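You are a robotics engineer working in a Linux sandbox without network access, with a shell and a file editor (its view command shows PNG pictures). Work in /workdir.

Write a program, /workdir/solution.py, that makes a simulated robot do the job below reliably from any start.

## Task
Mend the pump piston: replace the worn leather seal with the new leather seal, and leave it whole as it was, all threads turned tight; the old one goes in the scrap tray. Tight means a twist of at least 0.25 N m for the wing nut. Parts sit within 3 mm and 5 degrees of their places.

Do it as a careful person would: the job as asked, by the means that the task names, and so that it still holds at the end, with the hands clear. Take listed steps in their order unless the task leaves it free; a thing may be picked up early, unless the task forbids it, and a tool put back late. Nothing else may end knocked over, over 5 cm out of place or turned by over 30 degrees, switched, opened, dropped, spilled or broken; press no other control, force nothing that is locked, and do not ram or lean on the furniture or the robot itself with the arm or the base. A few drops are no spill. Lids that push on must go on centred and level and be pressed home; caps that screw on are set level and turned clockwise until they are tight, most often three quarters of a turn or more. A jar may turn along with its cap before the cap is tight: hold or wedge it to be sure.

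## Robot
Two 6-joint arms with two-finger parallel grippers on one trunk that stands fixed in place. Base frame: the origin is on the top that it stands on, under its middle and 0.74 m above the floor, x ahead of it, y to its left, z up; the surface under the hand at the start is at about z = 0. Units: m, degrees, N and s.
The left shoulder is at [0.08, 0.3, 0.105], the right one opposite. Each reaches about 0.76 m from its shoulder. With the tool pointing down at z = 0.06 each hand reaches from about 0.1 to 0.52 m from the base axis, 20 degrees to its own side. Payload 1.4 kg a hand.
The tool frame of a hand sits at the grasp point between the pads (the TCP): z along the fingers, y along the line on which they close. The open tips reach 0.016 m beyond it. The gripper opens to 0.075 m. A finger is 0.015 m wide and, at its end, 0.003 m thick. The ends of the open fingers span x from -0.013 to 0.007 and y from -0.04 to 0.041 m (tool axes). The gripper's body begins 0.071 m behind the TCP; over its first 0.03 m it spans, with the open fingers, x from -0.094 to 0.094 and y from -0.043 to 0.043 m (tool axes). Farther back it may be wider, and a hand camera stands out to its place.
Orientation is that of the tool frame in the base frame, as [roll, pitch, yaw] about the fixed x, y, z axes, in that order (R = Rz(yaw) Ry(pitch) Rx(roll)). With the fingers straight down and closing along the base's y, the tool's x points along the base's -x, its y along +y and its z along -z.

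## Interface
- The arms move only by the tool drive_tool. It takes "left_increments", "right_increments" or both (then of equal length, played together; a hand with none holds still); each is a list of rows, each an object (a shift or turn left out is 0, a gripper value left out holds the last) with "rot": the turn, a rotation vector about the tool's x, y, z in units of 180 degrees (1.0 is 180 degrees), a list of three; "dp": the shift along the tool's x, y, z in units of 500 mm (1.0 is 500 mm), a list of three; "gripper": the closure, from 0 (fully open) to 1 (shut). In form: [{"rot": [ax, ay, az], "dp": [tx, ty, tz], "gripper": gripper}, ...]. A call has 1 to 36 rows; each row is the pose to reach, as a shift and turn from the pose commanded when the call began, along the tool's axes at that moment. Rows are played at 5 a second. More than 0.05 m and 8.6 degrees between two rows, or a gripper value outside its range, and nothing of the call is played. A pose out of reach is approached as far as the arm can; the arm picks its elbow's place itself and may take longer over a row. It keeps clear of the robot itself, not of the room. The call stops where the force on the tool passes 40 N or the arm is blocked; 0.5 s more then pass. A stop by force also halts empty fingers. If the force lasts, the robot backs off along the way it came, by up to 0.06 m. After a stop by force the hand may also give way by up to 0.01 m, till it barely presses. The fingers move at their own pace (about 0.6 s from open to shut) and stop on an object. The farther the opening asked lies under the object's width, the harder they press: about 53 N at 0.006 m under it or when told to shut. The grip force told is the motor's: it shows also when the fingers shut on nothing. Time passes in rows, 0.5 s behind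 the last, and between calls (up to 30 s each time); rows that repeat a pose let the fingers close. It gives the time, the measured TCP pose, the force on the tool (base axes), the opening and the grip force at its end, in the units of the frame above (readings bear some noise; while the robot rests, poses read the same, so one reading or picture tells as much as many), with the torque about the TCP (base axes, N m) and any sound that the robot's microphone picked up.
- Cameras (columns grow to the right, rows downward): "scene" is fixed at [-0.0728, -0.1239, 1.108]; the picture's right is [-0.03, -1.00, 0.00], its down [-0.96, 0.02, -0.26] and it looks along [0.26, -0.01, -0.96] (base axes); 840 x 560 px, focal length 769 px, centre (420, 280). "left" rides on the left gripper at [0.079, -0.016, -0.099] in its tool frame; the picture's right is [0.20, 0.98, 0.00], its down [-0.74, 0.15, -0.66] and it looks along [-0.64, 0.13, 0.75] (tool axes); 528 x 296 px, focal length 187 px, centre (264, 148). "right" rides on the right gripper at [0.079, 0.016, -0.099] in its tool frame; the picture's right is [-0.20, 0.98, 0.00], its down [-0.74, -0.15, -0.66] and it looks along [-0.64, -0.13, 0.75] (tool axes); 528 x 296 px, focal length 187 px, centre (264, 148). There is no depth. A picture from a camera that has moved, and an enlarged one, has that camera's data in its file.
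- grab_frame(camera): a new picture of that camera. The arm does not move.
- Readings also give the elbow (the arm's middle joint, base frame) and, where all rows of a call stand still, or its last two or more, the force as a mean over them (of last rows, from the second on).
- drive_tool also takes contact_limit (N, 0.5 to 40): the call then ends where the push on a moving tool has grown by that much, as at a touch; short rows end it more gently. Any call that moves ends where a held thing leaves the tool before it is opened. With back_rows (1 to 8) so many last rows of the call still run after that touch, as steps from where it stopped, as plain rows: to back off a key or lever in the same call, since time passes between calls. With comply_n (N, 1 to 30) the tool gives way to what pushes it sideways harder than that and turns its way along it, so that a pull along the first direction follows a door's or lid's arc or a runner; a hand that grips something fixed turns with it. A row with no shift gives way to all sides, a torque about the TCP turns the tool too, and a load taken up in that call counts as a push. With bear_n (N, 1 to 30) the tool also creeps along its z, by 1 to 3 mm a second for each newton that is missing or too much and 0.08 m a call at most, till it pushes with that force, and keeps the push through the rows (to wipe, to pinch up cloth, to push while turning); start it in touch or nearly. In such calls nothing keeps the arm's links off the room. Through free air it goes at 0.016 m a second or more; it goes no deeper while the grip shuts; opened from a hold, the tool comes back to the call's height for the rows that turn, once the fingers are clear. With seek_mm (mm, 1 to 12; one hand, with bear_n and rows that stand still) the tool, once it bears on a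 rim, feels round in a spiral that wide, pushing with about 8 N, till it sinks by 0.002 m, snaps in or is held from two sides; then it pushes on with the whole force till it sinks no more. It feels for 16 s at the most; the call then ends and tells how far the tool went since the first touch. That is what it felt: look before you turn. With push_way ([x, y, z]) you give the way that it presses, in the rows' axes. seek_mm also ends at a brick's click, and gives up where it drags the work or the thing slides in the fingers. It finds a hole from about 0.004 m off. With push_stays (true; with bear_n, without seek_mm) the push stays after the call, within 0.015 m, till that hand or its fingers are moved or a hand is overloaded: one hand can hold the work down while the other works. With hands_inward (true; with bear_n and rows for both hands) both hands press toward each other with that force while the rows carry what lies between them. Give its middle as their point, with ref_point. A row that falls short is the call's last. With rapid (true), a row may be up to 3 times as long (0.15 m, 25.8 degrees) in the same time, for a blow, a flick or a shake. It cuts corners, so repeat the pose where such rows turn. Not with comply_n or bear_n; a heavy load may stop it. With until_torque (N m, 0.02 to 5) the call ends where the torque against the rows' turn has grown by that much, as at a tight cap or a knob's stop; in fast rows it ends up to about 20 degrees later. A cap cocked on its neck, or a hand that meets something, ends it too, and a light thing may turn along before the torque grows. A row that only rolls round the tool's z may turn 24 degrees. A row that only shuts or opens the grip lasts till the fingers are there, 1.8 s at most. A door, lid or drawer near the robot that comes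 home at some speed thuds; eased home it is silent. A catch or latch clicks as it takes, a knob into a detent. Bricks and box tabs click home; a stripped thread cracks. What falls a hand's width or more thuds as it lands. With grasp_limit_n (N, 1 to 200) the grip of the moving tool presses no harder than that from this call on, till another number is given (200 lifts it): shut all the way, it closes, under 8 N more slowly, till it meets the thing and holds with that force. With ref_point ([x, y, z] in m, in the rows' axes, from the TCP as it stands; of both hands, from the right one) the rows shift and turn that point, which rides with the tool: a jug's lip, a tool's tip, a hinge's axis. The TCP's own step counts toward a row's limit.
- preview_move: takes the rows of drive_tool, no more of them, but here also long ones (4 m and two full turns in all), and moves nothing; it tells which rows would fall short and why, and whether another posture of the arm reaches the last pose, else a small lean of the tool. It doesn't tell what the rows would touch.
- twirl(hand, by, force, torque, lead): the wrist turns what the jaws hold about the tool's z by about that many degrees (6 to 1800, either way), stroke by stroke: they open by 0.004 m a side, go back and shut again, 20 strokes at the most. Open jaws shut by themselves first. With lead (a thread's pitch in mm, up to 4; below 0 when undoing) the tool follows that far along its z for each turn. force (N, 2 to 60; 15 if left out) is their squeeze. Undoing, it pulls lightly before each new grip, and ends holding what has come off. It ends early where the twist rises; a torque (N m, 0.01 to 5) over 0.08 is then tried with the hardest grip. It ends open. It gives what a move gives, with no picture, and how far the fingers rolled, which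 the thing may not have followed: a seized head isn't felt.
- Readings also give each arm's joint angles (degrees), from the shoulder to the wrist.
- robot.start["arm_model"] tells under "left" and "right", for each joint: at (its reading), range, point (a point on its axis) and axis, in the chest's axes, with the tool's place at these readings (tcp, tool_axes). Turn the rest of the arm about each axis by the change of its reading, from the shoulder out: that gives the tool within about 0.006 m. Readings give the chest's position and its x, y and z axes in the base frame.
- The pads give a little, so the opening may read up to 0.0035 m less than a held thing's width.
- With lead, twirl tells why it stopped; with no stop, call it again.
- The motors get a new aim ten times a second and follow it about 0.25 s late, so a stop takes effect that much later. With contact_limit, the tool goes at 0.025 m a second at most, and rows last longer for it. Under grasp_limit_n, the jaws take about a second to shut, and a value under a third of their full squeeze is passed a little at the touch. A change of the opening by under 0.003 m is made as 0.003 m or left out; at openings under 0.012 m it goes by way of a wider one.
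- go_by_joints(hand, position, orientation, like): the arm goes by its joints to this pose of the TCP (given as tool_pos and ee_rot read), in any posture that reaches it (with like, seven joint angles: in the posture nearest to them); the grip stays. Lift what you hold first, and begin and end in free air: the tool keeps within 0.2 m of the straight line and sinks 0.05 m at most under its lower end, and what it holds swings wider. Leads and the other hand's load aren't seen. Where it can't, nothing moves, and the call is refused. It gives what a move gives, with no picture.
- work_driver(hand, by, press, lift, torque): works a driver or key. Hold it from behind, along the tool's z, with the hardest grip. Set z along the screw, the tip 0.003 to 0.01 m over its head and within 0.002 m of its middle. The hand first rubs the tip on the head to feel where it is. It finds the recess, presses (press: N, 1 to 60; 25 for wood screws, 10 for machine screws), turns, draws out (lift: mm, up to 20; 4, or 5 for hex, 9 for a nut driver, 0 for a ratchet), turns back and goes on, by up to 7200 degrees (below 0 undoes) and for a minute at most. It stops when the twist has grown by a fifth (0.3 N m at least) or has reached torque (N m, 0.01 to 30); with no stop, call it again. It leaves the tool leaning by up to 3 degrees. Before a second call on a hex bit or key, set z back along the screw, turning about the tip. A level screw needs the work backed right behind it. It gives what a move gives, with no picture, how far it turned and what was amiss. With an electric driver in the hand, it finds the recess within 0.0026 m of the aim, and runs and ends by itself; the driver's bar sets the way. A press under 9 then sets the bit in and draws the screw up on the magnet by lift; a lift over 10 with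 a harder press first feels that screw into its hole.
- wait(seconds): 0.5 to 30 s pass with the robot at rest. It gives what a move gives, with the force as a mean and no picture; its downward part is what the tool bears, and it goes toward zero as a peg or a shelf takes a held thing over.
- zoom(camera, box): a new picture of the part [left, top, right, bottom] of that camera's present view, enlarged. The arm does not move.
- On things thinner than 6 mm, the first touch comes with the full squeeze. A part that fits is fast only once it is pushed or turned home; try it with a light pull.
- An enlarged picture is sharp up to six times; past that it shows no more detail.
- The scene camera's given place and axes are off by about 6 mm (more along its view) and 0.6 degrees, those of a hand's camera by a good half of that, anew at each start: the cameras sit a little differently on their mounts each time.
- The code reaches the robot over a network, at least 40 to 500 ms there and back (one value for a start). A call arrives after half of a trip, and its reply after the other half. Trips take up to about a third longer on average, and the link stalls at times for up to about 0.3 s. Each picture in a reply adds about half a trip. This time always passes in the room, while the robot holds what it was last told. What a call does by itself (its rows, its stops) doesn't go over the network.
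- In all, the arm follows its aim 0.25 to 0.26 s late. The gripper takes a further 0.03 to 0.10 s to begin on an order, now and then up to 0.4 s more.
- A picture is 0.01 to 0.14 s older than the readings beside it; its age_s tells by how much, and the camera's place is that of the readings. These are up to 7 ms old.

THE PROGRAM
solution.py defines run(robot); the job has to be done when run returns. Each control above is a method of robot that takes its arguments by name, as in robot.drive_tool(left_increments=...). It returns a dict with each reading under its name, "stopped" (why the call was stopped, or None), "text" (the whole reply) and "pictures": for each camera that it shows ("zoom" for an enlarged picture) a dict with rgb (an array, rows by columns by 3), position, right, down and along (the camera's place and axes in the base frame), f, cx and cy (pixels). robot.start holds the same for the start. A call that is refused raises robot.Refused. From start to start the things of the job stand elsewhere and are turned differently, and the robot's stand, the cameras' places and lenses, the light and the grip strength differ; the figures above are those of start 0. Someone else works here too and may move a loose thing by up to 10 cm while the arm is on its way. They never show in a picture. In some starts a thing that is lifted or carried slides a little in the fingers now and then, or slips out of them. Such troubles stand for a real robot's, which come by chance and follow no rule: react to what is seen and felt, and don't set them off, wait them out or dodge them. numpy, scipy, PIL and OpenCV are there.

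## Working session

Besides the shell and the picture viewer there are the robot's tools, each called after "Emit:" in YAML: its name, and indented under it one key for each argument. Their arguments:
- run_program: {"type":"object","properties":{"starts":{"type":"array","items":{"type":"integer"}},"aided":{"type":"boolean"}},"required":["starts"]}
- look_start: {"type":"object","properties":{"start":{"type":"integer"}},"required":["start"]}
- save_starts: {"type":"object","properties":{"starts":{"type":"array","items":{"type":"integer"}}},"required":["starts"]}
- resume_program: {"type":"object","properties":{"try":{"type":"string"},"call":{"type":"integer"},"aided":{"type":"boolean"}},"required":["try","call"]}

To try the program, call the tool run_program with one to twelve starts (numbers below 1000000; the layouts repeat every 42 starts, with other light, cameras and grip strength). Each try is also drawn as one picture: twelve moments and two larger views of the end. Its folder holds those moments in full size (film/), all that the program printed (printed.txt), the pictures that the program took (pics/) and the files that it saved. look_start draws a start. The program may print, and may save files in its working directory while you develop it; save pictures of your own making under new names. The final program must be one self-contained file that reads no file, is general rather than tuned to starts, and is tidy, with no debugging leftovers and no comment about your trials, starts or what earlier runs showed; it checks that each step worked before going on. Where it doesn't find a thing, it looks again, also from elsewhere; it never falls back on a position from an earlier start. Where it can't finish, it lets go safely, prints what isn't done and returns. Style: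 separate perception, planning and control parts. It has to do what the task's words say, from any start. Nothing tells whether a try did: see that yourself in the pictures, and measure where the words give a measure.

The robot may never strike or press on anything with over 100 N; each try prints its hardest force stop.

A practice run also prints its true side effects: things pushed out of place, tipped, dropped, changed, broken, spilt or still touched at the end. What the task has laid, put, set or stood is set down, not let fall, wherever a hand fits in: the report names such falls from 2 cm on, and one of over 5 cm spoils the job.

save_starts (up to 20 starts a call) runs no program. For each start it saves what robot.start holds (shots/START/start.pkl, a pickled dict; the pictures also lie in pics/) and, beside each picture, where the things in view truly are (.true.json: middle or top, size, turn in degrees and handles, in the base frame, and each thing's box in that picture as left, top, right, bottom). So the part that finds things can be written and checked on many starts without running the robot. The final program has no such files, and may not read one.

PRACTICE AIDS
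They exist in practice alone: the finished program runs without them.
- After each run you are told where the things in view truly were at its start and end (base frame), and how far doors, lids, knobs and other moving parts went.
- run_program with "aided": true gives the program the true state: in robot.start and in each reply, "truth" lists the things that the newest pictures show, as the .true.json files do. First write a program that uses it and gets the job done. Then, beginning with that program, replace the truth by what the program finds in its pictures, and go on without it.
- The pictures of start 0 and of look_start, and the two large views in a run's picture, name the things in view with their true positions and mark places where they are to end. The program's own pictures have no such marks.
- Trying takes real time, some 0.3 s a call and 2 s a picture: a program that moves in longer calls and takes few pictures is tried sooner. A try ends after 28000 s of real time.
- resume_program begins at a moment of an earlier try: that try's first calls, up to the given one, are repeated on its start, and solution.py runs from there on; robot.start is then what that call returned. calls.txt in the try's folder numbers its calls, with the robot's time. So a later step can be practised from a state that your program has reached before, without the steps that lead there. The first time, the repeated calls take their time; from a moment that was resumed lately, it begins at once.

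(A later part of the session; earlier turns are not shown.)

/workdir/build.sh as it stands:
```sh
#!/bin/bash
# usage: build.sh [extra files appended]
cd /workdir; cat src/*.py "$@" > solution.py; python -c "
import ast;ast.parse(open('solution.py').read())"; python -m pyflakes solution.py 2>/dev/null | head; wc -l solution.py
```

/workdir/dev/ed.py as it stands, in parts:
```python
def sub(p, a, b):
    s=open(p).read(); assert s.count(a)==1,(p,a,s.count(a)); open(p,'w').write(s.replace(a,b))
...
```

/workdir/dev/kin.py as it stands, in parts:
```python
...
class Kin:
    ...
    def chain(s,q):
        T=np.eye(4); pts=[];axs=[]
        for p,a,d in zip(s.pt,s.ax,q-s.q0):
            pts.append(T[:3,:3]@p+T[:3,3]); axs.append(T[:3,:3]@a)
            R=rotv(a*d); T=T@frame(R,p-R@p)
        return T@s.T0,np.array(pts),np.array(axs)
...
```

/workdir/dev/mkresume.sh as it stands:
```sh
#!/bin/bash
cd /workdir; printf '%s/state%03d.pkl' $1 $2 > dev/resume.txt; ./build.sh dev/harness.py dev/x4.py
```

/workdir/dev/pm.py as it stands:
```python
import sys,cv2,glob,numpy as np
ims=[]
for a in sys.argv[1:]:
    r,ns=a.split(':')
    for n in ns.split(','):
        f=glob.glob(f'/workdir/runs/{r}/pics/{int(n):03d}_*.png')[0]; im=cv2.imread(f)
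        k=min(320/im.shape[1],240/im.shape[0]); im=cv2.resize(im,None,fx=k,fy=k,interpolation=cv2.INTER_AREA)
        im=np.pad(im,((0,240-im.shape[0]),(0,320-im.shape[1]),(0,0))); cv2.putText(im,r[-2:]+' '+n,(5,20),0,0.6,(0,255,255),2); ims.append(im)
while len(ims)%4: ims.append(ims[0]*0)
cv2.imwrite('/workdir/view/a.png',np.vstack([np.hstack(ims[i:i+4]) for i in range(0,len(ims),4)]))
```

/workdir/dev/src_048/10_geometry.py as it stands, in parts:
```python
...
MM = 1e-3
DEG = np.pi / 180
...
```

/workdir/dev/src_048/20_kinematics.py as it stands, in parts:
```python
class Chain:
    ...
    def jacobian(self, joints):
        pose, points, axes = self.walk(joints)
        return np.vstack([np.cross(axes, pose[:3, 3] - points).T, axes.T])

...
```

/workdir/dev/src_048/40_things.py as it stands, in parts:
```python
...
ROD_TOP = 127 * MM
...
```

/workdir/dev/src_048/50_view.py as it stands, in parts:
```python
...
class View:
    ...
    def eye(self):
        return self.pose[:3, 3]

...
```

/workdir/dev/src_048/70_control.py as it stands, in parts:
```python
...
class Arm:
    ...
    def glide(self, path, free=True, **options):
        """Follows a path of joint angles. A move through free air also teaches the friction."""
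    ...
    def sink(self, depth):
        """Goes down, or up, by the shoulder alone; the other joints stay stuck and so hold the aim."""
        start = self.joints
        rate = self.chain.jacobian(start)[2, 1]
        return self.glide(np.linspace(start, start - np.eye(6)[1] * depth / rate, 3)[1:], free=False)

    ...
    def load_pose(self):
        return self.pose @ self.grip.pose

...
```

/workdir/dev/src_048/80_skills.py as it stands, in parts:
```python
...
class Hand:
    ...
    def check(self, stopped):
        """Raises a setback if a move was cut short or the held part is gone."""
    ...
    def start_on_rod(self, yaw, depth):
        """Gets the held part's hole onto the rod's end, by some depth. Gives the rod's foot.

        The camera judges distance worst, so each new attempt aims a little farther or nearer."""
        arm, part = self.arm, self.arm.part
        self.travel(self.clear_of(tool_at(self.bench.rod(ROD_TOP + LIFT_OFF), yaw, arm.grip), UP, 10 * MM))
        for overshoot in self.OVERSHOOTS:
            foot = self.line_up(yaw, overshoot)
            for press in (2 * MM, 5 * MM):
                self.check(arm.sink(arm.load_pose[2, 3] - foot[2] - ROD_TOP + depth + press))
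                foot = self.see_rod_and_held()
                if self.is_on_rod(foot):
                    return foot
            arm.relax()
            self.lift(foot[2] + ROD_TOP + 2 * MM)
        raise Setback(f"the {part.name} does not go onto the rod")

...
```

```bash
cd /workdir && sed -n 309,430p runs/049_start92/log.txt | grep -v "match\|is_on_rod" | cut -c1-190; grep -n "def sink" -A22 src/70_control.py; grep -n "def trim" -A40 src/70_control.py
```

```text
301.7 #179   put_on_rod
301.7 #179     start_on_rod -1.097 0.005
304.8 #180       glide l n9 err [ -2.9  -0.8 -10.9] q [ 0.2  1.1  0.1  0.4 -0.5 -0.1] at [ 300. -175.  157.] F[-2.  4. -4.] Tz 0.01 gap 60.1/14
304.8 #180       line_up -1.097 0.000
304.8 #181         see_held True grip [ 9.2  0.1 21.6] tilt 1.7 at [ 301.7 -178.8  134. ]
304.8 #181         -> False
306.2 #182         glide l n1 err [ 0.   0.9 -5.4] q [-0.2  0.5  0.2  0.2 -0.4  0.1] at [ 305. -172.  150.] F[ 2. -6.  2.] Tz 0.04 gap 59.8/14
314.1 #190         trim False err [-0.7  0.3 -1.4]
314.1 #191         see_held True grip [ 9.   0.2 21.4] tilt 0.5 at [ 306.4 -177.5  130.1]
314.1 #191         -> False
322.4 #199         trim False err [ 0.5 -0.6 -0.1]
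322.4 #200         see_held True grip [ 8.9  0.2 21.4] tilt 1.3 at [ 306.1 -178.5  130.9]
322.4 #200         -> False
326.5 #204         trim True err [ 0.1 -0.1 -0.1]
326.5 #205         see_held True grip [ 8.9  0.2 21.4] tilt 1.6 at [ 304.1 -179.3  130.6]
326.5 #205         -> False
327.7 #206         trim True err [-0.   0.1 -0.3]
327.7 #207         see_held True grip [ 9.   0.2 21.3] tilt 1.3 at [ 305.8 -178.1  130.4]
327.7 #207       -> [ 306.5 -178.1    0.6]
329.3 #208       glide l n2 err [-0.8  0.7  6.7] q [ 0.  -0.9  0.2 -0.   0.   0. ] at [ 303. -173.  150.] F[ 2. -4.  4.] Tz -0.02 gap 59.8/14
329.3 #209       see_held True grip [ 9.   0.2 21.4] tilt 1.0 at [ 305.3 -178.1  127.1]
329.3 #209       -> False
330.9 #210       glide l n2 err [-0.2  0.6  7.7] q [-0.  -0.9  0.1 -0.1 -0.  -0. ] at [ 303. -173.  147.] F[-4.  5. -2.] Tz 0.03 gap 59.8/14
330.9 #211       see_held True grip [ 9.1  0.2 21.3] tilt 0.8 at [ 305.4 -178.   125. ]
330.9 #211       -> False
331.9 #212       lift 0.129
333.3 #213         glide l n2 err [0.2 0.3 7.3] q [-0.1 -0.8 -0.  -0.1 -0.  -0. ] at [ 303. -173.  169.] F[-5. 10. -5.] Tz 0.03 gap 59.8/14
333.3 #213       line_up -1.097 0.001
333.3 #214         see_held True grip [ 9.   0.2 21.4] tilt 1.5 at [ 305.4 -178.2  146.5]
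333.3 #214         -> False
334.9 #215         glide l n2 err [-0.2  0.8  5.4] q [-0.  -0.7  0.2 -0.1  0.   0. ] at [ 304. -173.  159.] F[ 1. -2.  3.] Tz 0.02 gap 59.8/14
339.8 #220         trim True err [ 0.4  0.1 -0.1]
339.8 #221         see_held True grip [ 9.1  0.2 21.3] tilt 0.7 at [ 306.9 -178.7  130. ]
339.8 #221       -> [ 306.1 -177.6    0.9]
341.4 #222       glide l n2 err [-1.5 -0.4  7.8] q [ 0.1 -0.8 -0.  -0.  -0.  -0. ] at [ 304. -175.  151.] F[-2.  2. -0.] Tz -0.05 gap 59.8/14
341.4 #223       see_held True grip [ 9.   0.2 21.3] tilt 0.8 at [ 305.8 -179.8  128.6]
341.4 #223       -> False
343.0 #224       glide l n2 err [-0.2  0.6  9.9] q [-0.  -0.9 -0.5  0.3 -0.1 -0. ] at [ 304. -175.  150.] F[-4.  6. -2.] Tz 0.02 gap 59.8/14
343.0 #225       see_held True grip [ 9.2  0.2 21.2] tilt 1.1 at [ 305.8 -179.7  126.9]
343.0 #225       -> False
344.1 #226       lift 0.129
345.4 #227         glide l n2 err [0.3 0.5 7.6] q [-0.1 -0.8 -0.  -0.1  0.   0. ] at [ 304. -175.  170.] F[-7. 13. -7.] Tz 0.04 gap 59.8/14
345.4 #227       line_up -1.097 0.002
345.4 #228         see_held True grip [ 9.3  0.1 21.1] tilt 0.6 at [ 306.2 -179.3  147. ]
345.4 #228         -> False
347.1 #229         glide l n2 err [-1.   2.1 -7.6] q [-0.1  0.3  0.8  0.1 -0.3  0. ] at [ 303. -173.  146.] F[ 0. -2. -1.] Tz 0.00 gap 59.8/14
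355.0 #237         trim False err [ 2.1 -3.8  5. ]
355.0 #238         see_held True grip [ 8.2  0.2 22. ] tilt 5.5 at [ 309.3 -184.6  135.1]
355.0 #238         -> False
356.6 #239         glide l n2 err [-0.2 -1.   5.2] q [ 0.1 -1.2  1.4 -1.3  0.1  0.1] at [ 302. -177.  160.] F[ 2. -4.  4.] Tz 0.03 gap 59.8/14
360.7 #243         trim True err [ 0.1 -0.3 -0.2]
360.7 #244         see_held True grip [ 8.4  0.1 21.8] tilt 0.3 at [ 304.7 -180.1  130.6]
360.7 #244       -> [ 304.4 -178.9    0.8]
362.3 #245       glide l n2 err [-0.4  0.3  6.4] q [ 0.  -0.7 -0.1  0.1 -0.  -0.1] at [ 302. -176.  150.] F[ 2. -2.  5.] Tz -0.04 gap 59.8/14
362.3 #246       see_held True grip [ 8.4  0.1 21.7] tilt 0.9 at [ 304.6 -180.3  127.1]
362.3 #246       -> False
363.9 #247       glide l n2 err [-0.5  0.3  9.1] q [ 0.  -1.   0.  -0.1  0.   0. ] at [ 302. -177.  150.] F[-6. 11. -5.] Tz -0.04 gap 59.8/14
363.9 #248       see_held True grip [ 8.4  0.1 21.8] tilt 1.2 at [ 304.5 -180.6  126.6]
363.9 #248       -> False
365.0 #249       lift 0.129
366.4 #250         glide l n2 err [ 0.6 -0.2  4.4] q [-0.  -0.2 -0.4  0.  -0.  -0. ] at [ 304. -176.  167.] F[-3.  6. -2.] Tz 0.03 gap 59.8/14
366.4 #250       line_up -1.097 -0.001
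366.4 #251         see_held True grip [ 8.5  0.1 21.7] tilt 0.7 at [ 305.7 -180.4  143.8]
366.4 #251         -> False
368.0 #252         glide l n2 err [-0.2  0.2 -4.8] q [ 0.   0.4  0.3 -0.   0.2  0. ] at [ 302. -173.  149.] F[  7. -11.   8.] Tz -0.02 gap 60.1/14
369.0 #253         trim True err [0.  0.1 0.4]
369.0 #254         see_held True grip [ 7.6 -0.  22.2] tilt 3.7 at [ 304.7 -178.5  130.8]
369.0 #254         -> False
369.0 #254       SETBACK in line_up a pose is out of the left arm's reach
369.0 #254 retreat
370.0 #255   clear_rod
145:    def sinking_way(self, position):
146-        """How a point that the tool carries shifts for each unit that the arm sinks."""
147-        _, points, axes = self.chain.walk(self.joints + self.model.errors[:6])
148-        way = np.cross(axes[1], position - points[1])
149-        return -way / way[2]
150-
151:    def sink(self, depth):
152-        """Goes down, or up, by the shoulder alone; the other joints stay stuck and so hold the aim."""
153-        start = self.joints
154-        rate = self.chain.jacobian(start)[2, 1]
155-        return self.glide(np.linspace(start, start - np.eye(6)[1] * depth / rate, 3)[1:], free=False)
156-
157-    def set_gap(self, gap, **options):
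158-        """Opens or shuts the fingers, while the arm stays where it is and stops pressing."""
159-        return self.play([self.joints] * 2, gap=gap, **options)
160-
161-    def shut(self, squeeze):
162-        """Closes the fingers and waits until they press with about that force."""
163-        stopped = self.play([self.joints] * 5, gap=0.0, grasp_limit_n=squeeze)
164-        for _ in range(4):
165-            if stopped or self.reading("grasp_force") > 0.55 * squeeze:
166-                break
167-            stopped = self.play([self.command], gap=0.0)
168-        return stopped
169-
170-    @property
171-    def load_pose(self):
172-        return self.pose @ self.grip.pose
173-
122:    def trim(self, point, target, tolerance):
123-        """Nudges a point of the tool frame onto a target, by pulses that just unstick the joints."""
124-        fine = self.FINE_JOINTS
125-        for _ in range(8):
126-            before, pose = self.joints, self.pose
127-            miss = target - apply(pose, point)
128-            if np.linalg.norm(miss * [1, 1, 0.5]) < tolerance:
129-                break
130-            jacobian = self.chain.jacobian(before + self.model.errors[:6])
131-            levers = (jacobian[:3].T + np.cross(jacobian[3:].T, pose[:3, :3] @ point))[fine]
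132-            need = np.zeros(6)
133-            need[fine] = np.linalg.solve(levers.T, miss)
134-            need[fine] *= np.linalg.norm(levers * need[fine, None] * [1, 1, 0.5], axis=1) > tolerance / 2
135-            need = np.clip(need, -0.8 * DEG, 0.8 * DEG)
136-            way = np.sign(need)
137-            side = by_way(way)
138-            stopped = self.play([before + way * self.breakaway[side] + 1.5 * need, before + need / 2])
139-            if stopped:
140-                return stopped
141-            shortfall = (need - (self.joints - before)) * way
142-            self.breakaway[side] = np.clip(self.breakaway[side] + 1.3 * shortfall, 0.9 * DEG, 3 * DEG)
143-        return None
144-
145-    def sinking_way(self, position):
146-        """How a point that the tool carries shifts for each unit that the arm sinks."""
147-        _, points, axes = self.chain.walk(self.joints + self.model.errors[:6])
148-        way = np.cross(axes[1], position - points[1])
149-        return -way / way[2]
150-
151-    def sink(self, depth):
152-        """Goes down, or up, by the shoulder alone; the other joints stay stuck and so hold the aim."""
153-        start = self.joints
154-        rate = self.chain.jacobian(start)[2, 1]
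155-        return self.glide(np.linspace(start, start - np.eye(6)[1] * depth / rate, 3)[1:], free=False)
156-
157-    def set_gap(self, gap, **options):
158-        """Opens or shuts the fingers, while the arm stays where it is and stops pressing."""
159-        return self.play([self.joints] * 2, gap=gap, **options)
160-
161-    def shut(self, squeeze):
162-        """Closes the fingers and waits until they press with about that force."""
```

View /workdir/runs/048_start94/film.png

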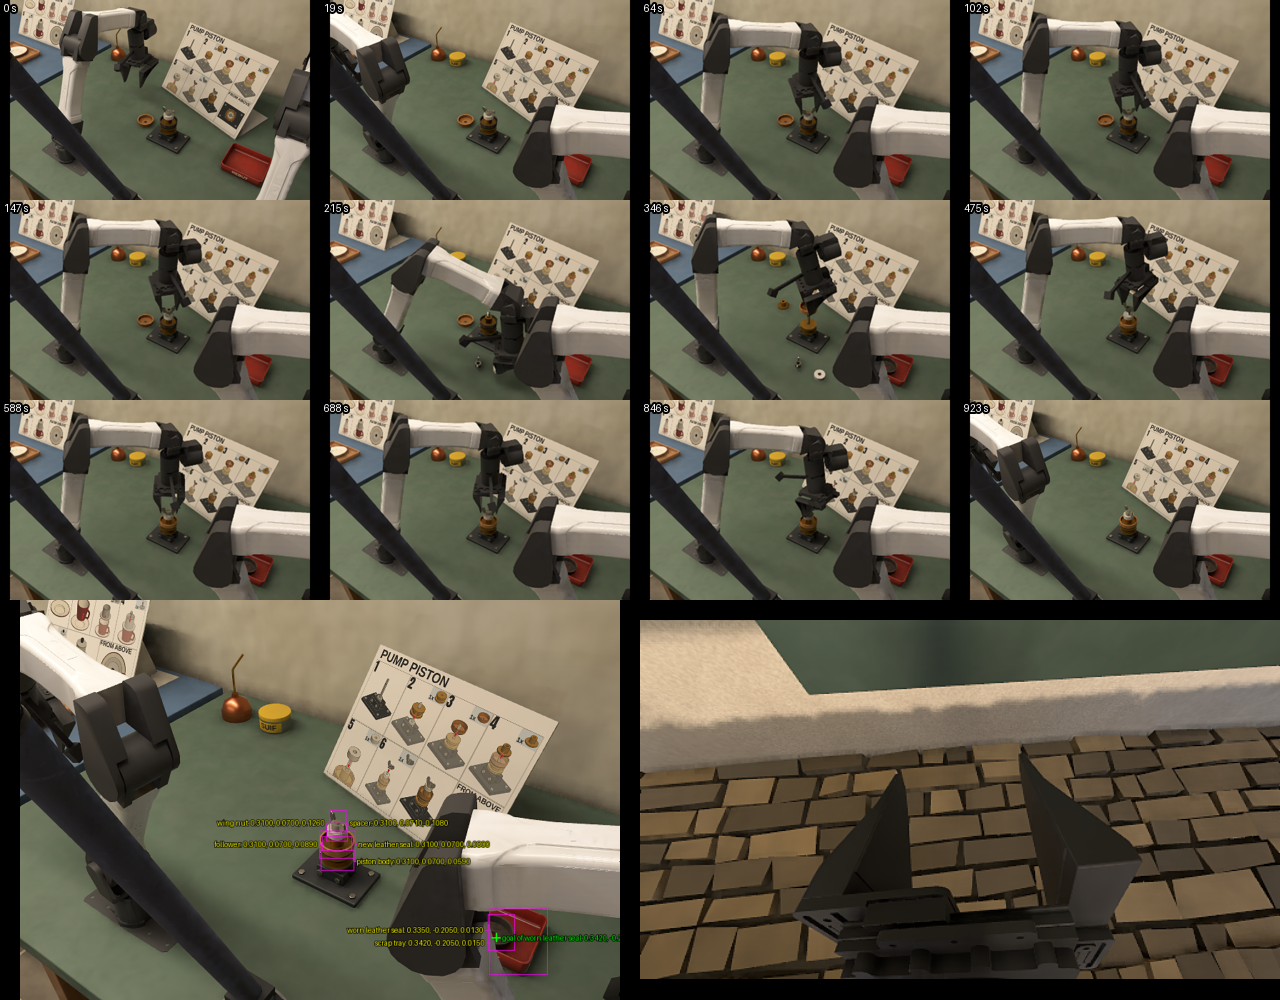

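```bash
cd /workdir && ls runs/048_start94/pics | grep png | tr '\n' ' ' | sed 's/.png//g; s/_zoom//g'; echo; grep -n "sink(" src/*.py
```

```text
000_left 000_right 000_scene 001_scene 002 003_scene 004 005_scene 006 013_scene 014_scene 015 016 017 018 019_scene 020 021 022 023 027_left 029_left 032_left 035 037 040 043 046 052 061 068 074 080 087 093 099 105 111 117 124 131 134 138 141 148 151 156 159 169 171 175 180_right 182_right 184_right 187 189 191 194 201 203_right 204 207 211 217 224 226 232 235 237 241 243 250 252 263 266 268 272 274 282 284 293 296 298 303 305 314 316_scene 317 318_left 319 321 329 331 335 338 340 346 348 354 359 365 370 375 380 386 391 472 550 628 662 665_scene 666 667 668 
src/70_control.py:151:    def sink(self, depth):
src/80_skills.py:86:                self.check(arm.sink(arm.load_pose[2, 3] - height - 3 * MM))
src/80_skills.py:236:                self.check(arm.sink(height))
src/80_skills.py:339:                self.check(arm.sink(arm.load_pose[2, 3] - foot[2] - ROD_TOP + depth + press))
```

```bash
cd /workdir && python dev/pm.py 048_start94:134,148,151,156,175,180,182,184,187,189,191,194,201,203,204,207; sed -n 70,100p src/80_skills.py; sed -n 222,300p src/80_skills.py
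```

```text
    def clear_of(self, pose, way, distance):
        """A pose shifted some way, by as much of a distance as the arm reaches."""
        return first_in_reach(self.arm, [shifted(pose, way * step) for step in np.linspace(distance, 0, 12)])

    def backed_off(self, pose):
        return self.clear_of(pose, -pose[:3, 2], HOVER)

    def lift(self, height):
        """Raises the held part at least until its foot is that high; it tips if the wrist needs that."""
        arm = self.arm
        level = shifted(arm.pose, UP * (height - arm.load_pose[2, 3]))
        foot = (level @ arm.grip.pose)[:3, 3]
        raised = first_in_reach(arm, [leaned(arm, level, foot, lean * DEG) for lean in range(7)])
        self.slide(self.clear_of(raised, UP, 10 * MM))
        for _ in range(3):
            if arm.load_pose[2, 3] < height - MM:
                self.check(arm.sink(arm.load_pose[2, 3] - height - 3 * MM))

    def clear_rod(self):
        """Lifts the held part over the rod's end, if it is on the rod or close beside it."""
        offset = self.arm.load_pose[:3, 3] - self.bench.rod()
        if np.linalg.norm(offset[:2]) < 40 * MM and offset[2] < ROD_TOP + 2 * MM:
            self.lift(ROD_TOP + LIFT_OFF)

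    def retreat(self):
        """Gets the hand out of whatever it was doing: empty fingers open, a held part goes up."""
        arm = self.arm
        arm.relax()
        if arm.part:
            self.clear_rod()
            if arm.load_pose[2, 3] < 40 * MM:
        merit, yaw = best_yaw(self.arm, grip, station)
        if merit < 0:
            raise Setback(f"the {self.arm.side} hand has no room for the {part.name}")
        return yaw

    def close_on(self, part, position, yaw, grip):
        """Goes in along the fingers, and grips a part that stands at a position."""
        arm = self.arm
        target = tool_at(position, yaw, grip)
        self.slide(shifted(target, UP * 6 * MM), free=True)
        self.check(arm.trim(grip.pose[:3, 3], position - arm.sinking_way(position) * 6 * MM, 1.2 * MM))
        for _ in range(3):
            height = (arm.pose @ grip.pose)[2, 3] - position[2]
            if height > 2 * MM:
                self.check(arm.sink(height))
        stopped = arm.shut(part.squeeze)
        if stopped or not self.holds(grip):
            arm.set_gap(grip.hold.opening)
            self.slide(self.backed_off(target))
            self.bench.lost.add(part)
            raise Setback(f"the fingers missed the {part.name}")
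        held = inverse(arm.pose) @ frame(turn_z(yaw), position)
        arm.part, arm.grip = part, Grip(grip.hold, shifted(held, [0, (grip.pose - held)[1, 3], 0]))
        del self.bench.poses[part]

    def take(self, part, grip):
        """Takes a part off the rod or off the table, and lifts it clear."""
        for _ in range(4):
            station = self.station_of(part)
            yaw, swerve = self.heading_at(part, grip, station), 0.0
            self.travel(self.backed_off(tool_at(station.position, yaw, grip)), grip.hold.opening)
            if part in self.bench.stack():
                position = self.see_rod()[1] + UP * self.bench.height_of(part)
            elif self.see_on_table(part) is part:
                position = self.bench.poses[part][:3, 3]
                if part.symmetry:
                    swerve = wrap(heading(self.bench.poses[part][:3, 0]) - yaw, part.symmetry)
            else:
                raise Setback(f"the {part.name} is not as it was")
            if np.linalg.norm(position - station.position) < 12 * MM and abs(swerve) < 12 * DEG:
                break
        self.close_on(part, position, yaw + swerve, grip)
        self.lift(position[2] + station.rise)

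    def let_go(self):
        arm = self.arm
        part, arm.part = arm.part, None
        self.bench.stand(part, arm.load_pose)
        self.check(arm.set_gap(arm.grip.hold.width + 12 * MM))
        self.slide(self.backed_off(arm.pose))

    def lower(self, position, yaw):
        """Brings the held part down until it rests at a position. Tells whether it got there."""
        arm = self.arm
        for press in np.array([2.5, 6.0]) * MM:
            self.slide(tool_at(position - UP * press, yaw, arm.grip), step=7 * MM)
            if arm.load_pose[2, 3] - position[2] < 3.5 * MM:
                return True
        return arm.load_pose[2, 3] - position[2] < 9 * MM

    def above(self, station, yaw):
        """The pose in which the held part hovers over a station."""
        return self.clear_of(tool_at(station.position + UP * station.rise, yaw, self.arm.grip), UP, 10 * MM)

    def set_down(self, station):
        """Stands the held part on the table or on the tray's floor, and sees it stand there."""
        arm, part = self.arm, self.arm.part
        yaw = self.heading_at(part, arm.grip, station)
        self.travel(self.above(station, yaw))
        self.see_held()
        if not self.lower(station.position, yaw):
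            raise Setback(f"something is in the way of the {part.name}")
        self.let_go()
        if not self.see_on_table(part):
            raise Setback(f"the {part.name} does not show where it was set down")

    def put_down_anyhow(self):
        """Lowers the held part until it touches whatever is below it, and lets go."""
        arm = self.arm
```

View /workdir/view/a.png

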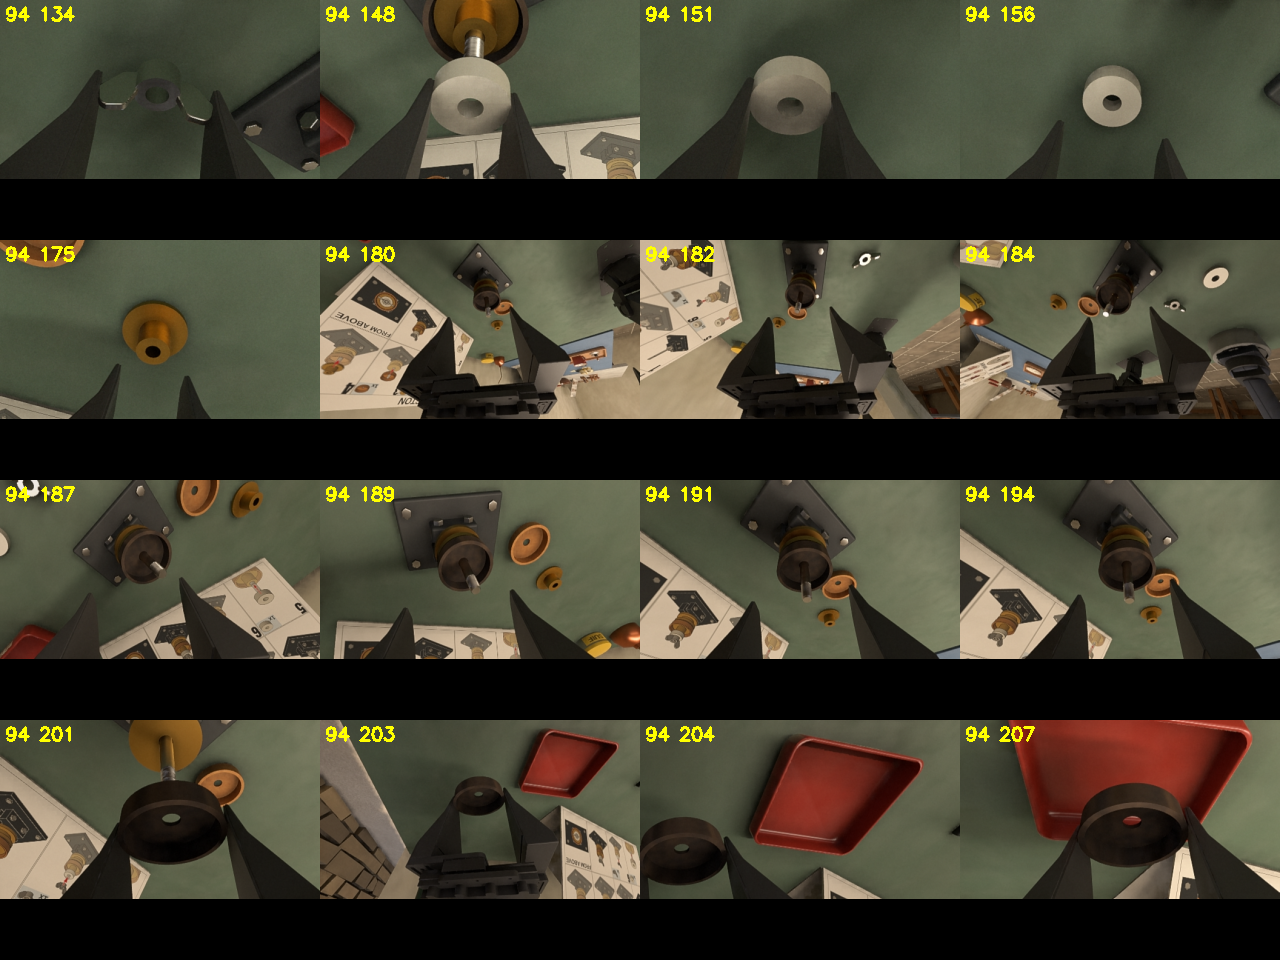

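```bash
cd /workdir && sed -n 1,121p src/70_control.py; sed -n 285,309p runs/049_start92/log.txt | cut -c1-170
```

```text
# ======================================================================== control

class Setback(Exception):
    """A step did not work out."""


def by_way(way):
    """Indexes a table that has a row for each way of turning and a column for each joint."""
    return (way > 0).astype(int), np.arange(6)


class Arm:
    """One arm. Its joints are soft and stick, so commands lead the motion by the friction."""

    FRICTION = np.array([[0.4, 1.15, 1.2, 1.15, 1.15, 1.0], [0.4, 0.85, 0.85, 1.15, 1.15, 1.0]]) * DEG
    FINE_JOINTS = [1, 3, 4]

    def __init__(self, robot, side):
        self.robot, self.side = robot, side
        self.chain = Chain(robot.start, side)
        self.model = Calibration(self.chain)
        self.readings = robot.start
        self.camera = Camera(robot, side)
        self.mount = inverse(self.read_pose()) @ self.camera.whole.pose
        self.command = None
        self.lead = self.FRICTION.copy()
        self.breakaway = np.full((2, 6), 1.7 * DEG)
        self.part = self.grip = None

    def reading(self, name):
        return self.readings[f"{self.side}_{name}"]

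    def read_pose(self):
        rotation = Rotation.from_euler("xyz", self.reading("ee_rot"), degrees=True).as_matrix()
        return frame(rotation, self.reading("tool_pos"))

    @property
    def joints(self):
        joints = self.chain.joints(self.read_pose())
        return np.radians(self.reading("joint angles"))[Chain.JOINTS] if joints is None else joints

    @property
    def pose(self):
        return self.model.pose(self.joints)

    @property
    def gap(self):
        return self.reading("finger_gap")

    def solve(self, pose):
        joints = self.model.joints(pose)
        if self.chain.room(joints) < 0:
            raise Setback(f"a pose is out of the {self.side} arm's reach")
        return joints

    def within_range(self, joints):
        return np.clip(joints, self.chain.limits[:, 0] + 0.8 * DEG, self.chain.limits[:, 1] - 0.8 * DEG)

    def forget_command(self):
        """The robot resets both arms' aims when either is stopped; the next move sets this one anew."""
        self.command = None

    def relax(self):
        """Aims the arm at where it stands: it stops pressing, and its aim is known."""
        joints = self.within_range(self.joints)
        pose = self.chain.pose(joints)
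        angles = Rotation.from_matrix(pose[:3, :3]).as_euler("xyz", degrees=True)
        self.readings = self.robot.go_by_joints(hand=self.side, position=pose[:3, 3].tolist(),
                                                orientation=angles.tolist())
        self.command = joints

    def rows_between(self, start, end, rapid):
        """Joint angles from start to end, in as few rows as the robot accepts."""
        change = difference(self.chain.pose(end), self.chain.pose(start)) / (3 if rapid else 1)
        size = max(np.linalg.norm(change[:3]) / (45 * MM), np.linalg.norm(change[3:]) / (8.3 * DEG))
        return list(np.linspace(start, end, int(size) + 2)[1:])

    def play(self, aims, gap=None, **options):
        """Commands joint angles row by row. Gives the reason if the robot stopped short."""
        if self.command is None:
            self.relax()
        aims = [self.command, *map(self.within_range, aims)]
        aims = [row for start, end in zip(aims, aims[1:])
                for row in self.rows_between(start, end, options.get("rapid"))]
        closure = {} if gap is None else {"gripper": float(np.clip(1 - gap / OPEN, 0, 1))}
        for first in range(0, len(aims), 36):
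            origin, rotation, rows = inverse(self.chain.pose(self.command)), np.zeros(3), []
            for self.command in aims[first:first + 36]:
                step = origin @ self.chain.pose(self.command)
                rotation = rotvec_near(step[:3, :3], rotation)
                rows.append(dict(dp=(step[:3, 3] / 0.5).tolist(), rot=(rotation / np.pi).tolist(), **closure))
            self.readings = self.robot.drive_tool(**{f"{self.side}_increments": rows}, **options)
            stopped = self.readings["stopped"]
            if stopped or "out of reach" in self.readings["text"]:
                self.forget_command()
                return stopped or "out of reach"
        return None

    def glide(self, path, free=True, **options):
        """Follows a path of joint angles. A move through free air also teaches the friction."""
        anchor, way, run, aims = self.joints, np.zeros(6), np.zeros(6), []
        for joints in path:
            step = np.where(np.abs(joints - anchor) > 0.2 * DEG, joints - anchor, 0.0)
            run = np.where(step * run < 0, step, run + step)
            anchor, way = anchor + step, np.sign(run)
            aims.append(joints + way * self.lead[by_way(way)])
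        stopped = self.play([*aims, aims[-1], path[-1]], **options)
        if free and not stopped:
            shortfall = (path[-1] - self.joints) * way * (np.abs(run) > 1.5 * DEG)
            self.lead[by_way(way)] += 0.4 * shortfall
            self.lead = np.clip(self.lead, 0.4 * self.FRICTION, 1.6 * self.FRICTION)
        return stopped

    def straight(self, pose, step=12 * MM):
        """The joint angles along a straight line to a pose."""
        start = self.pose
        change = difference(pose, start)
        count = int(max(np.linalg.norm(change[:3]) / step, np.linalg.norm(change[3:]) / (5 * DEG))) + 1
        return [self.solve(displaced(start, change * (i + 1) / count)) for i in range(count)]

284.7 #165       glide l n6 err [-0.8 -3.6 -3.2] q [ 0.3  1.2 -1.2  0.6 -0.1 -0.4] at [ 277. -124.  167.] F[ 2. -6.  3.] Tz -0.08 gap 74.9/0
284.7 #166       match stack pic 166 sup 0.86 seen 0.89 at [ 307.2 -176.7    0.3] d [ 2.1  1.9  0.3  0.1 -0.1  0.3]
287.4 #167       glide l n6 err [-0.5 -0.7 -2.8] q [ 0.1  0.3  0.  -0.  -0.1 -0.4] at [ 279. -127.  149.] F[ 2. -5.  2.] Tz -0.06 gap 74.9/0
287.4 #168       match stack pic 168 sup 0.84 seen 0.90 at [ 304.1 -180.2    0. ] d [-1.  -1.6  0.  -0.  -0.1  0. ]
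289.6 #169       glide l n5 err [-1.3 -1.9  6.5] q [ 0.3 -0.9  0.2 -0.7  0.   0.2] at [ 256. -103.  216.] F[-3.  5. -4.] Tz -0.03 gap 74.9/0
289.6 #170       match stack pic 170 sup 0.92 seen 1.00 at [ 304.9 -178.1   -1.4] d [-0.2  0.6 -1.4  0.2  0.1 -0. ]
289.6 #170     pick_up new seal . (left) .
289.6 #170       stow
289.6 #170       take new seal w60 h0 p35
293.0 #171         glide l n9 err [-3.   1.7 -4.6] q [ 0.   0.4 -0.   0.8  0.2  0.4] at [448.  78.  61.] F[ 3. -1.  1.] Tz 0.04 gap 74.9/0
293.0 #171         see_on_table new seal
293.0 #172           match seal pic 172 sup 0.86 seen 1.00 at [476.9  62.1  -4.1] d [-5.9  3.9 -4.1  0.8  0.2 -0. ]
293.0 #172         -> new seal
293.0 #172         close_on new seal [476.9  62.1  -4.1] -0.519 w60 h0 p35
295.0 #173           glide l n4 err [-2.6  1.5 -1.3] q [ 0.  -0.4  0.9 -0.3  0.1 -0.1] at [469.  66.  21.] F[-3.  2. -1.] Tz 0.02 gap 74.9/0
296.9 #175           trim True err [0.7 0.6 0.8]
298.3 #176           glide l n2 err [-0.1 -0.7  1.7] q [ 0.1 -0.2 -0.1  0.1 -0.  -0. ] at [473.  65.  18.] F[ 2. -1.  1.] Tz -0.06 gap 74.9/0
299.9 #177           shut F[ 2. -0.  0.] Tz 0.02 gap 60.1/14
299.9 #177         lift 0.026
301.7 #178           glide l n4 err [-2.4  1.3 -3.5] q [-0.  -0.1  0.7 -0.2  0.  -0. ] at [470.  66.  55.] F[-0.  1. -1.] Tz -0.01 gap 60.1/14
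301.7 #178     -> left
301.7 #178   -> left
301.7 #179     match seal pic 179 sup 0.81 seen 1.00 at [474.2  63.7  32. ] d [-0.   0.2 -0.3  0.8  0.1 -0. ]
301.7 #179   see_held True grip [ 9.1  0.1 21.6] tilt 1.2 at [474.2  63.7  32. ]
301.7 #179   put_on_rod
```

```bash
cd /workdir && python - <<'EOF'
import sys; sys.path.insert(0,'dev')
from ed import sub
sub('src/70_control.py','''    def sink(self, depth):
        """Goes down, or up, by the shoulder alone; the other joints stay stuck and so hold the aim."""
        start = self.joints
        rate = self.chain.jacobian(start)[2, 1]
        return self.glide(np.linspace(start, start - np.eye(6)[1] * depth / rate, 3)[1:], free=False)
''','''    def sink(self, depth, press=0.0):
        """Goes down, or up, by the shoulder alone; the other joints stay stuck and so hold the aim.

        The shoulder aims farther down by an angle, press, against whatever holds it back."""
        start = self.joints
        rate = self.chain.jacobian(start)[2, 1]
        turn = depth / rate + press * np.sign(rate)
        return self.glide(np.linspace(start, start - np.eye(6)[1] * turn, 3)[1:], free=False)
''')
sub('src/80_skills.py','''            for press in (2 * MM, 5 * MM):
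                self.check(arm.sink(arm.load_pose[2, 3] - foot[2] - ROD_TOP + depth + press))
''','''            for press in (0.5 * DEG, 1.3 * DEG):
                self.check(arm.sink(arm.load_pose[2, 3] - foot[2] - ROD_TOP + depth, press))
''')
EOF
ls runs/049_start92/state*; cat dev/x4.py; dev/mkresume.sh 049_start92 179; sed -n 150,185p runs/049_start92/calls.txt | tr '\n' ';'
```

```text
runs/049_start92/state000.pkl
runs/049_start92/state015.pkl
runs/049_start92/state109.pkl
runs/049_start92/state123.pkl
runs/049_start92/state137.pkl
runs/049_start92/state154.pkl
runs/049_start92/state255.pkl
runs/049_start92/state262.pkl
runs/049_start92/state290.pkl
runs/049_start92/state312.pkl
runs/049_start92/state337.pkl
runs/049_start92/state370.pkl
runs/049_start92/state477.pkl
runs/049_start92/state482.pkl


def experiment(job, robot):
    for h in job.hands:
        h.arm.readings = robot.start; h.arm.command = None
    pass
    job.moves.clear()
    log('WORK', job.work())
2488 solution.py
150 252.8 s zoom;151 255.5 s drive_tool;152 256.4 s drive_tool;153 258.4 s drive_tool;154 258.5 s zoom;155 262.2 s drive_tool;156 263.1 s go_by_joints;157 269.4 s drive_tool;158 269.5 s grab_frame;159 272.0 s drive_tool;160 272.1 s grab_frame;161 274.9 s drive_tool;162 274.9 s grab_frame;163 281.8 s drive_tool;164 281.8 s grab_frame;165 284.7 s drive_tool;166 284.8 s zoom;167 287.4 s drive_tool;168 287.4 s zoom;169 289.6 s drive_tool;170 289.7 s zoom;171 293.0 s drive_tool;172 293.1 s zoom;173 295.0 s drive_tool;174 296.0 s drive_tool;175 296.9 s drive_tool;176 298.3 s drive_tool;177 299.9 s drive_tool;178 301.7 s drive_tool;179 301.7 s zoom;180 304.8 s drive_tool;181 304.8 s zoom;182 306.2 s drive_tool;183 307.2 s drive_tool;184 308.3 s drive_tool;185 309.2 s drive_tool;
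```

```bash
cd /workdir && dev/mkresume.sh 049_start92 154
```

```text
2488 solution.py
```

Emit:
resume_program:
  try: "049_start92"
  call: 154
  aided: true

```text
start 92: the program ran to its end; ended at 655 s after 253 calls; force stops 0; side effects: none; picture: runs/050_start92/film.png
truly, at the start (base frame, m): piston body middle [0.31, -0.18, 0.059], turned -90.0 degrees; new leather seal middle [0.489, 0.059, 0.009], turned 88.0 degrees; follower middle [0.31, -0.18, 0.089], turned -90.0 degrees; spacer middle [0.31, -0.18, 0.108], turned -90.0 degrees; wing nut middle [0.31, -0.18, 0.126], turned -90.0 degrees; worn leather seal middle [0.31, -0.18, 0.081], turned -90.0 degrees; scrap tray top [0.34, -0.45, 0.004], turned -90.0 degrees; leaflet middle [0.606, -0.292, 0.133], turned -94.0 degrees; scrap tray middle [0.34, -0.45, 0.015], turned -90.0 degrees; bench oiler middle [0.67, 0.36, 0.086], turned -60.0 degrees; tallow tin middle [0.68, 0.24, 0.023], turned -80.0 degrees
truly, at the end (base frame, m): piston body middle [0.31, -0.18, 0.059], turned -90.0 degrees; new leather seal middle [0.31, -0.18, 0.08], turned 39.0 degrees; follower middle [0.31, -0.18, 0.089], turned -89.0 degrees; spacer middle [0.31, -0.18, 0.108], turned -90.0 degrees; wing nut middle [0.31, -0.18, 0.126], turned -50.0 degrees; worn leather seal middle [0.34, -0.448, 0.013], turned -115.0 degrees; scrap tray top [0.34, -0.45, 0.004], turned -90.0 degrees; scrap tray middle [0.34, -0.45, 0.015], turned -90.0 degrees
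```

```bash
cd /workdir && sed -n '/put_on_rod/,$p' runs/050_start92/log.txt | grep -v "match\|is_on_rod" | cut -c1-170 | head -48; grep -n "SETBACK\|line_up" runs/050_start92/log.txt | cut -c1-100; ./build.sh; awk 'length>110' solution.py
```

```text
306.2 #182   put_on_rod
306.2 #182     start_on_rod -1.359 0.005
311.4 #183       glide l n12 err [-2.  -2.3  3.1] q [ 0.3 -0.4  0.4 -0.6 -0.1  0.3] at [ 302. -176.  175.] F[-6.  6. -4.] Tz -0.01 gap 60.1/14
311.4 #183       line_up -1.359 0.000
311.4 #184         see_held True grip [11.8 -0.  24.1] tilt 0.5 at [ 303.1 -181.   148.1]
311.4 #184         -> False
313.0 #185         glide l n2 err [-0.9 -0.3 -5. ] q [ 0.1  0.3  0.4 -0.1 -0.1 -0.3] at [ 304. -173.  152.] F[ 3. -4.  1.] Tz -0.02 gap 60.1/15
321.2 #193         trim False err [-2.4  0.8 -2.6]
321.2 #194         see_held True grip [11.2  0.5 23.3] tilt 2.1 at [ 304.1 -176.2  128.2]
321.2 #194         -> False
322.6 #195         glide l n1 err [-2.3  0.6  5.4] q [ 0.2 -1.1  0.9 -0.4  0.3  0.3] at [ 301. -173.  162.] F[-8. 12. -6.] Tz 0.07 gap 60.1/14
330.6 #203         trim False err [ 0.5  2.6 -3.2]
330.6 #204         see_held True grip [11.2  0.5 23.3] tilt 1.0 at [ 304.1 -176.   127.2]
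330.6 #204         -> False
332.0 #205         glide l n1 err [1.6 2.5 5. ] q [-0.3 -0.4 -0.3  0.4 -0.  -0.3] at [ 307. -170.  161.] F[-4.  5. -2.] Tz -0.01 gap 60.1/14
340.0 #213         trim False err [-0.6  0.6  2.6]
340.0 #214         see_held True grip [11.2  0.5 23.4] tilt 0.7 at [ 305.3 -177.   132.6]
340.0 #214         -> False
347.2 #221         trim True err [-0.4 -0.2 -0. ]
347.2 #222         see_held True grip [11.3  0.5 23.2] tilt 0.7 at [ 304.3 -178.   130.3]
347.2 #222         -> False
355.5 #230         trim False err [-0.2 -1.4 -3.4]
355.5 #231         see_held True grip [11.5  0.5 23.1] tilt 1.5 at [ 303.4 -179.7  126.7]
355.5 #231         -> False
357.0 #232         glide l n1 err [ 0.  -0.7 -5.8] q [-0.   1.  -0.7  0.5 -0.2  0.4] at [ 302. -175.  151.] F[ 1. -0.  0.] Tz 0.03 gap 59.8/14
359.9 #235         trim True err [ 0.1  0.  -0.5]
359.9 #235       -> [ 303.2 -178.8    0.4]
361.3 #236       glide l n2 err [ 0.  -0.1 -1.4] q [ 0.   0.1  0.1 -0.1  0.1 -0. ] at [ 303. -175.  142.] F[-4.  6. -4.] Tz -0.01 gap 59.8/14
361.3 #237       see_held True grip [11.9  0.5 22.7] tilt 3.8 at [ 304.2 -178.4  116.5]
361.3 #237       -> True
361.3 #237     -> [ 304.1 -178.8   -0. ]
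361.3 #237     lower [ 304.1 -178.8   72. ] -1.359
364.0 #238       glide l n7 err [-0.5 -0.3  2.7] q [ 0.1 -0.1 -0.5  0.5 -0.1 -0.4] at [ 303. -174.   97.] F[ 1. -0.  1.] Tz -0.06 gap 59.8/14
364.0 #238     -> True
364.0 #238     let_go
365.0 #239       set_gap F[-3.  4. -1.] Tz -0.03 gap 72.0/0
366.9 #240       glide l n5 err [-1.2  0.9 -3.4] q [ 0.1  0.1  0.5 -0.   0.  -0.1] at [ 297. -139.  137.] F[-1.  2. -2.] Tz 0.01 gap 72.0/0
366.9 #241 fit follower
366.9 #241   pick_up follower . (right)
366.9 #241     stow
374.9 #242       glide l n26 err [-0.8 -2.4 -1.8] q [-0.  -0.4  0.6  0.1  0.2  0.4] at [ 71. 496. 219.] F[-0. -2. -2.] Tz -0.02 gap 74.9/0
374.9 #242     take follower w24 h0 p8
380.2 #244       glide r n17 err [4.  1.4 0.2] q [ 0.1  0.5 -0.8 -0.1 -0.1 -0.3] at [ 423. -241.   83.] F[ 3. -0.  1.] Tz 0.02 gap 39.0/0
380.2 #244       see_on_table follower
380.2 #245       -> follower
380.2 #245       close_on follower [ 427.1 -240.1   -0.4] 0.426 w24 h0 p8
382.4 #246         glide r n5 err [0.7 0.9 1.5] q [ 0.1 -0.5  0.3 -0.5 -0.1  0.2] at [ 427. -239.   36.] F[-3. -0. -0.] Tz 0.02 gap 39.0/0
386.2 #250         trim True err [-0.1 -0.7 -1.8]
44:311.4 #183       line_up -1.359 0.000
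125:396.9 #257       line_up 0.460 0.000
179:429.6 #286       line_up 0.460 0.000
226:454.5 #307       line_up 0.984 0.000
2365 solution.py
```

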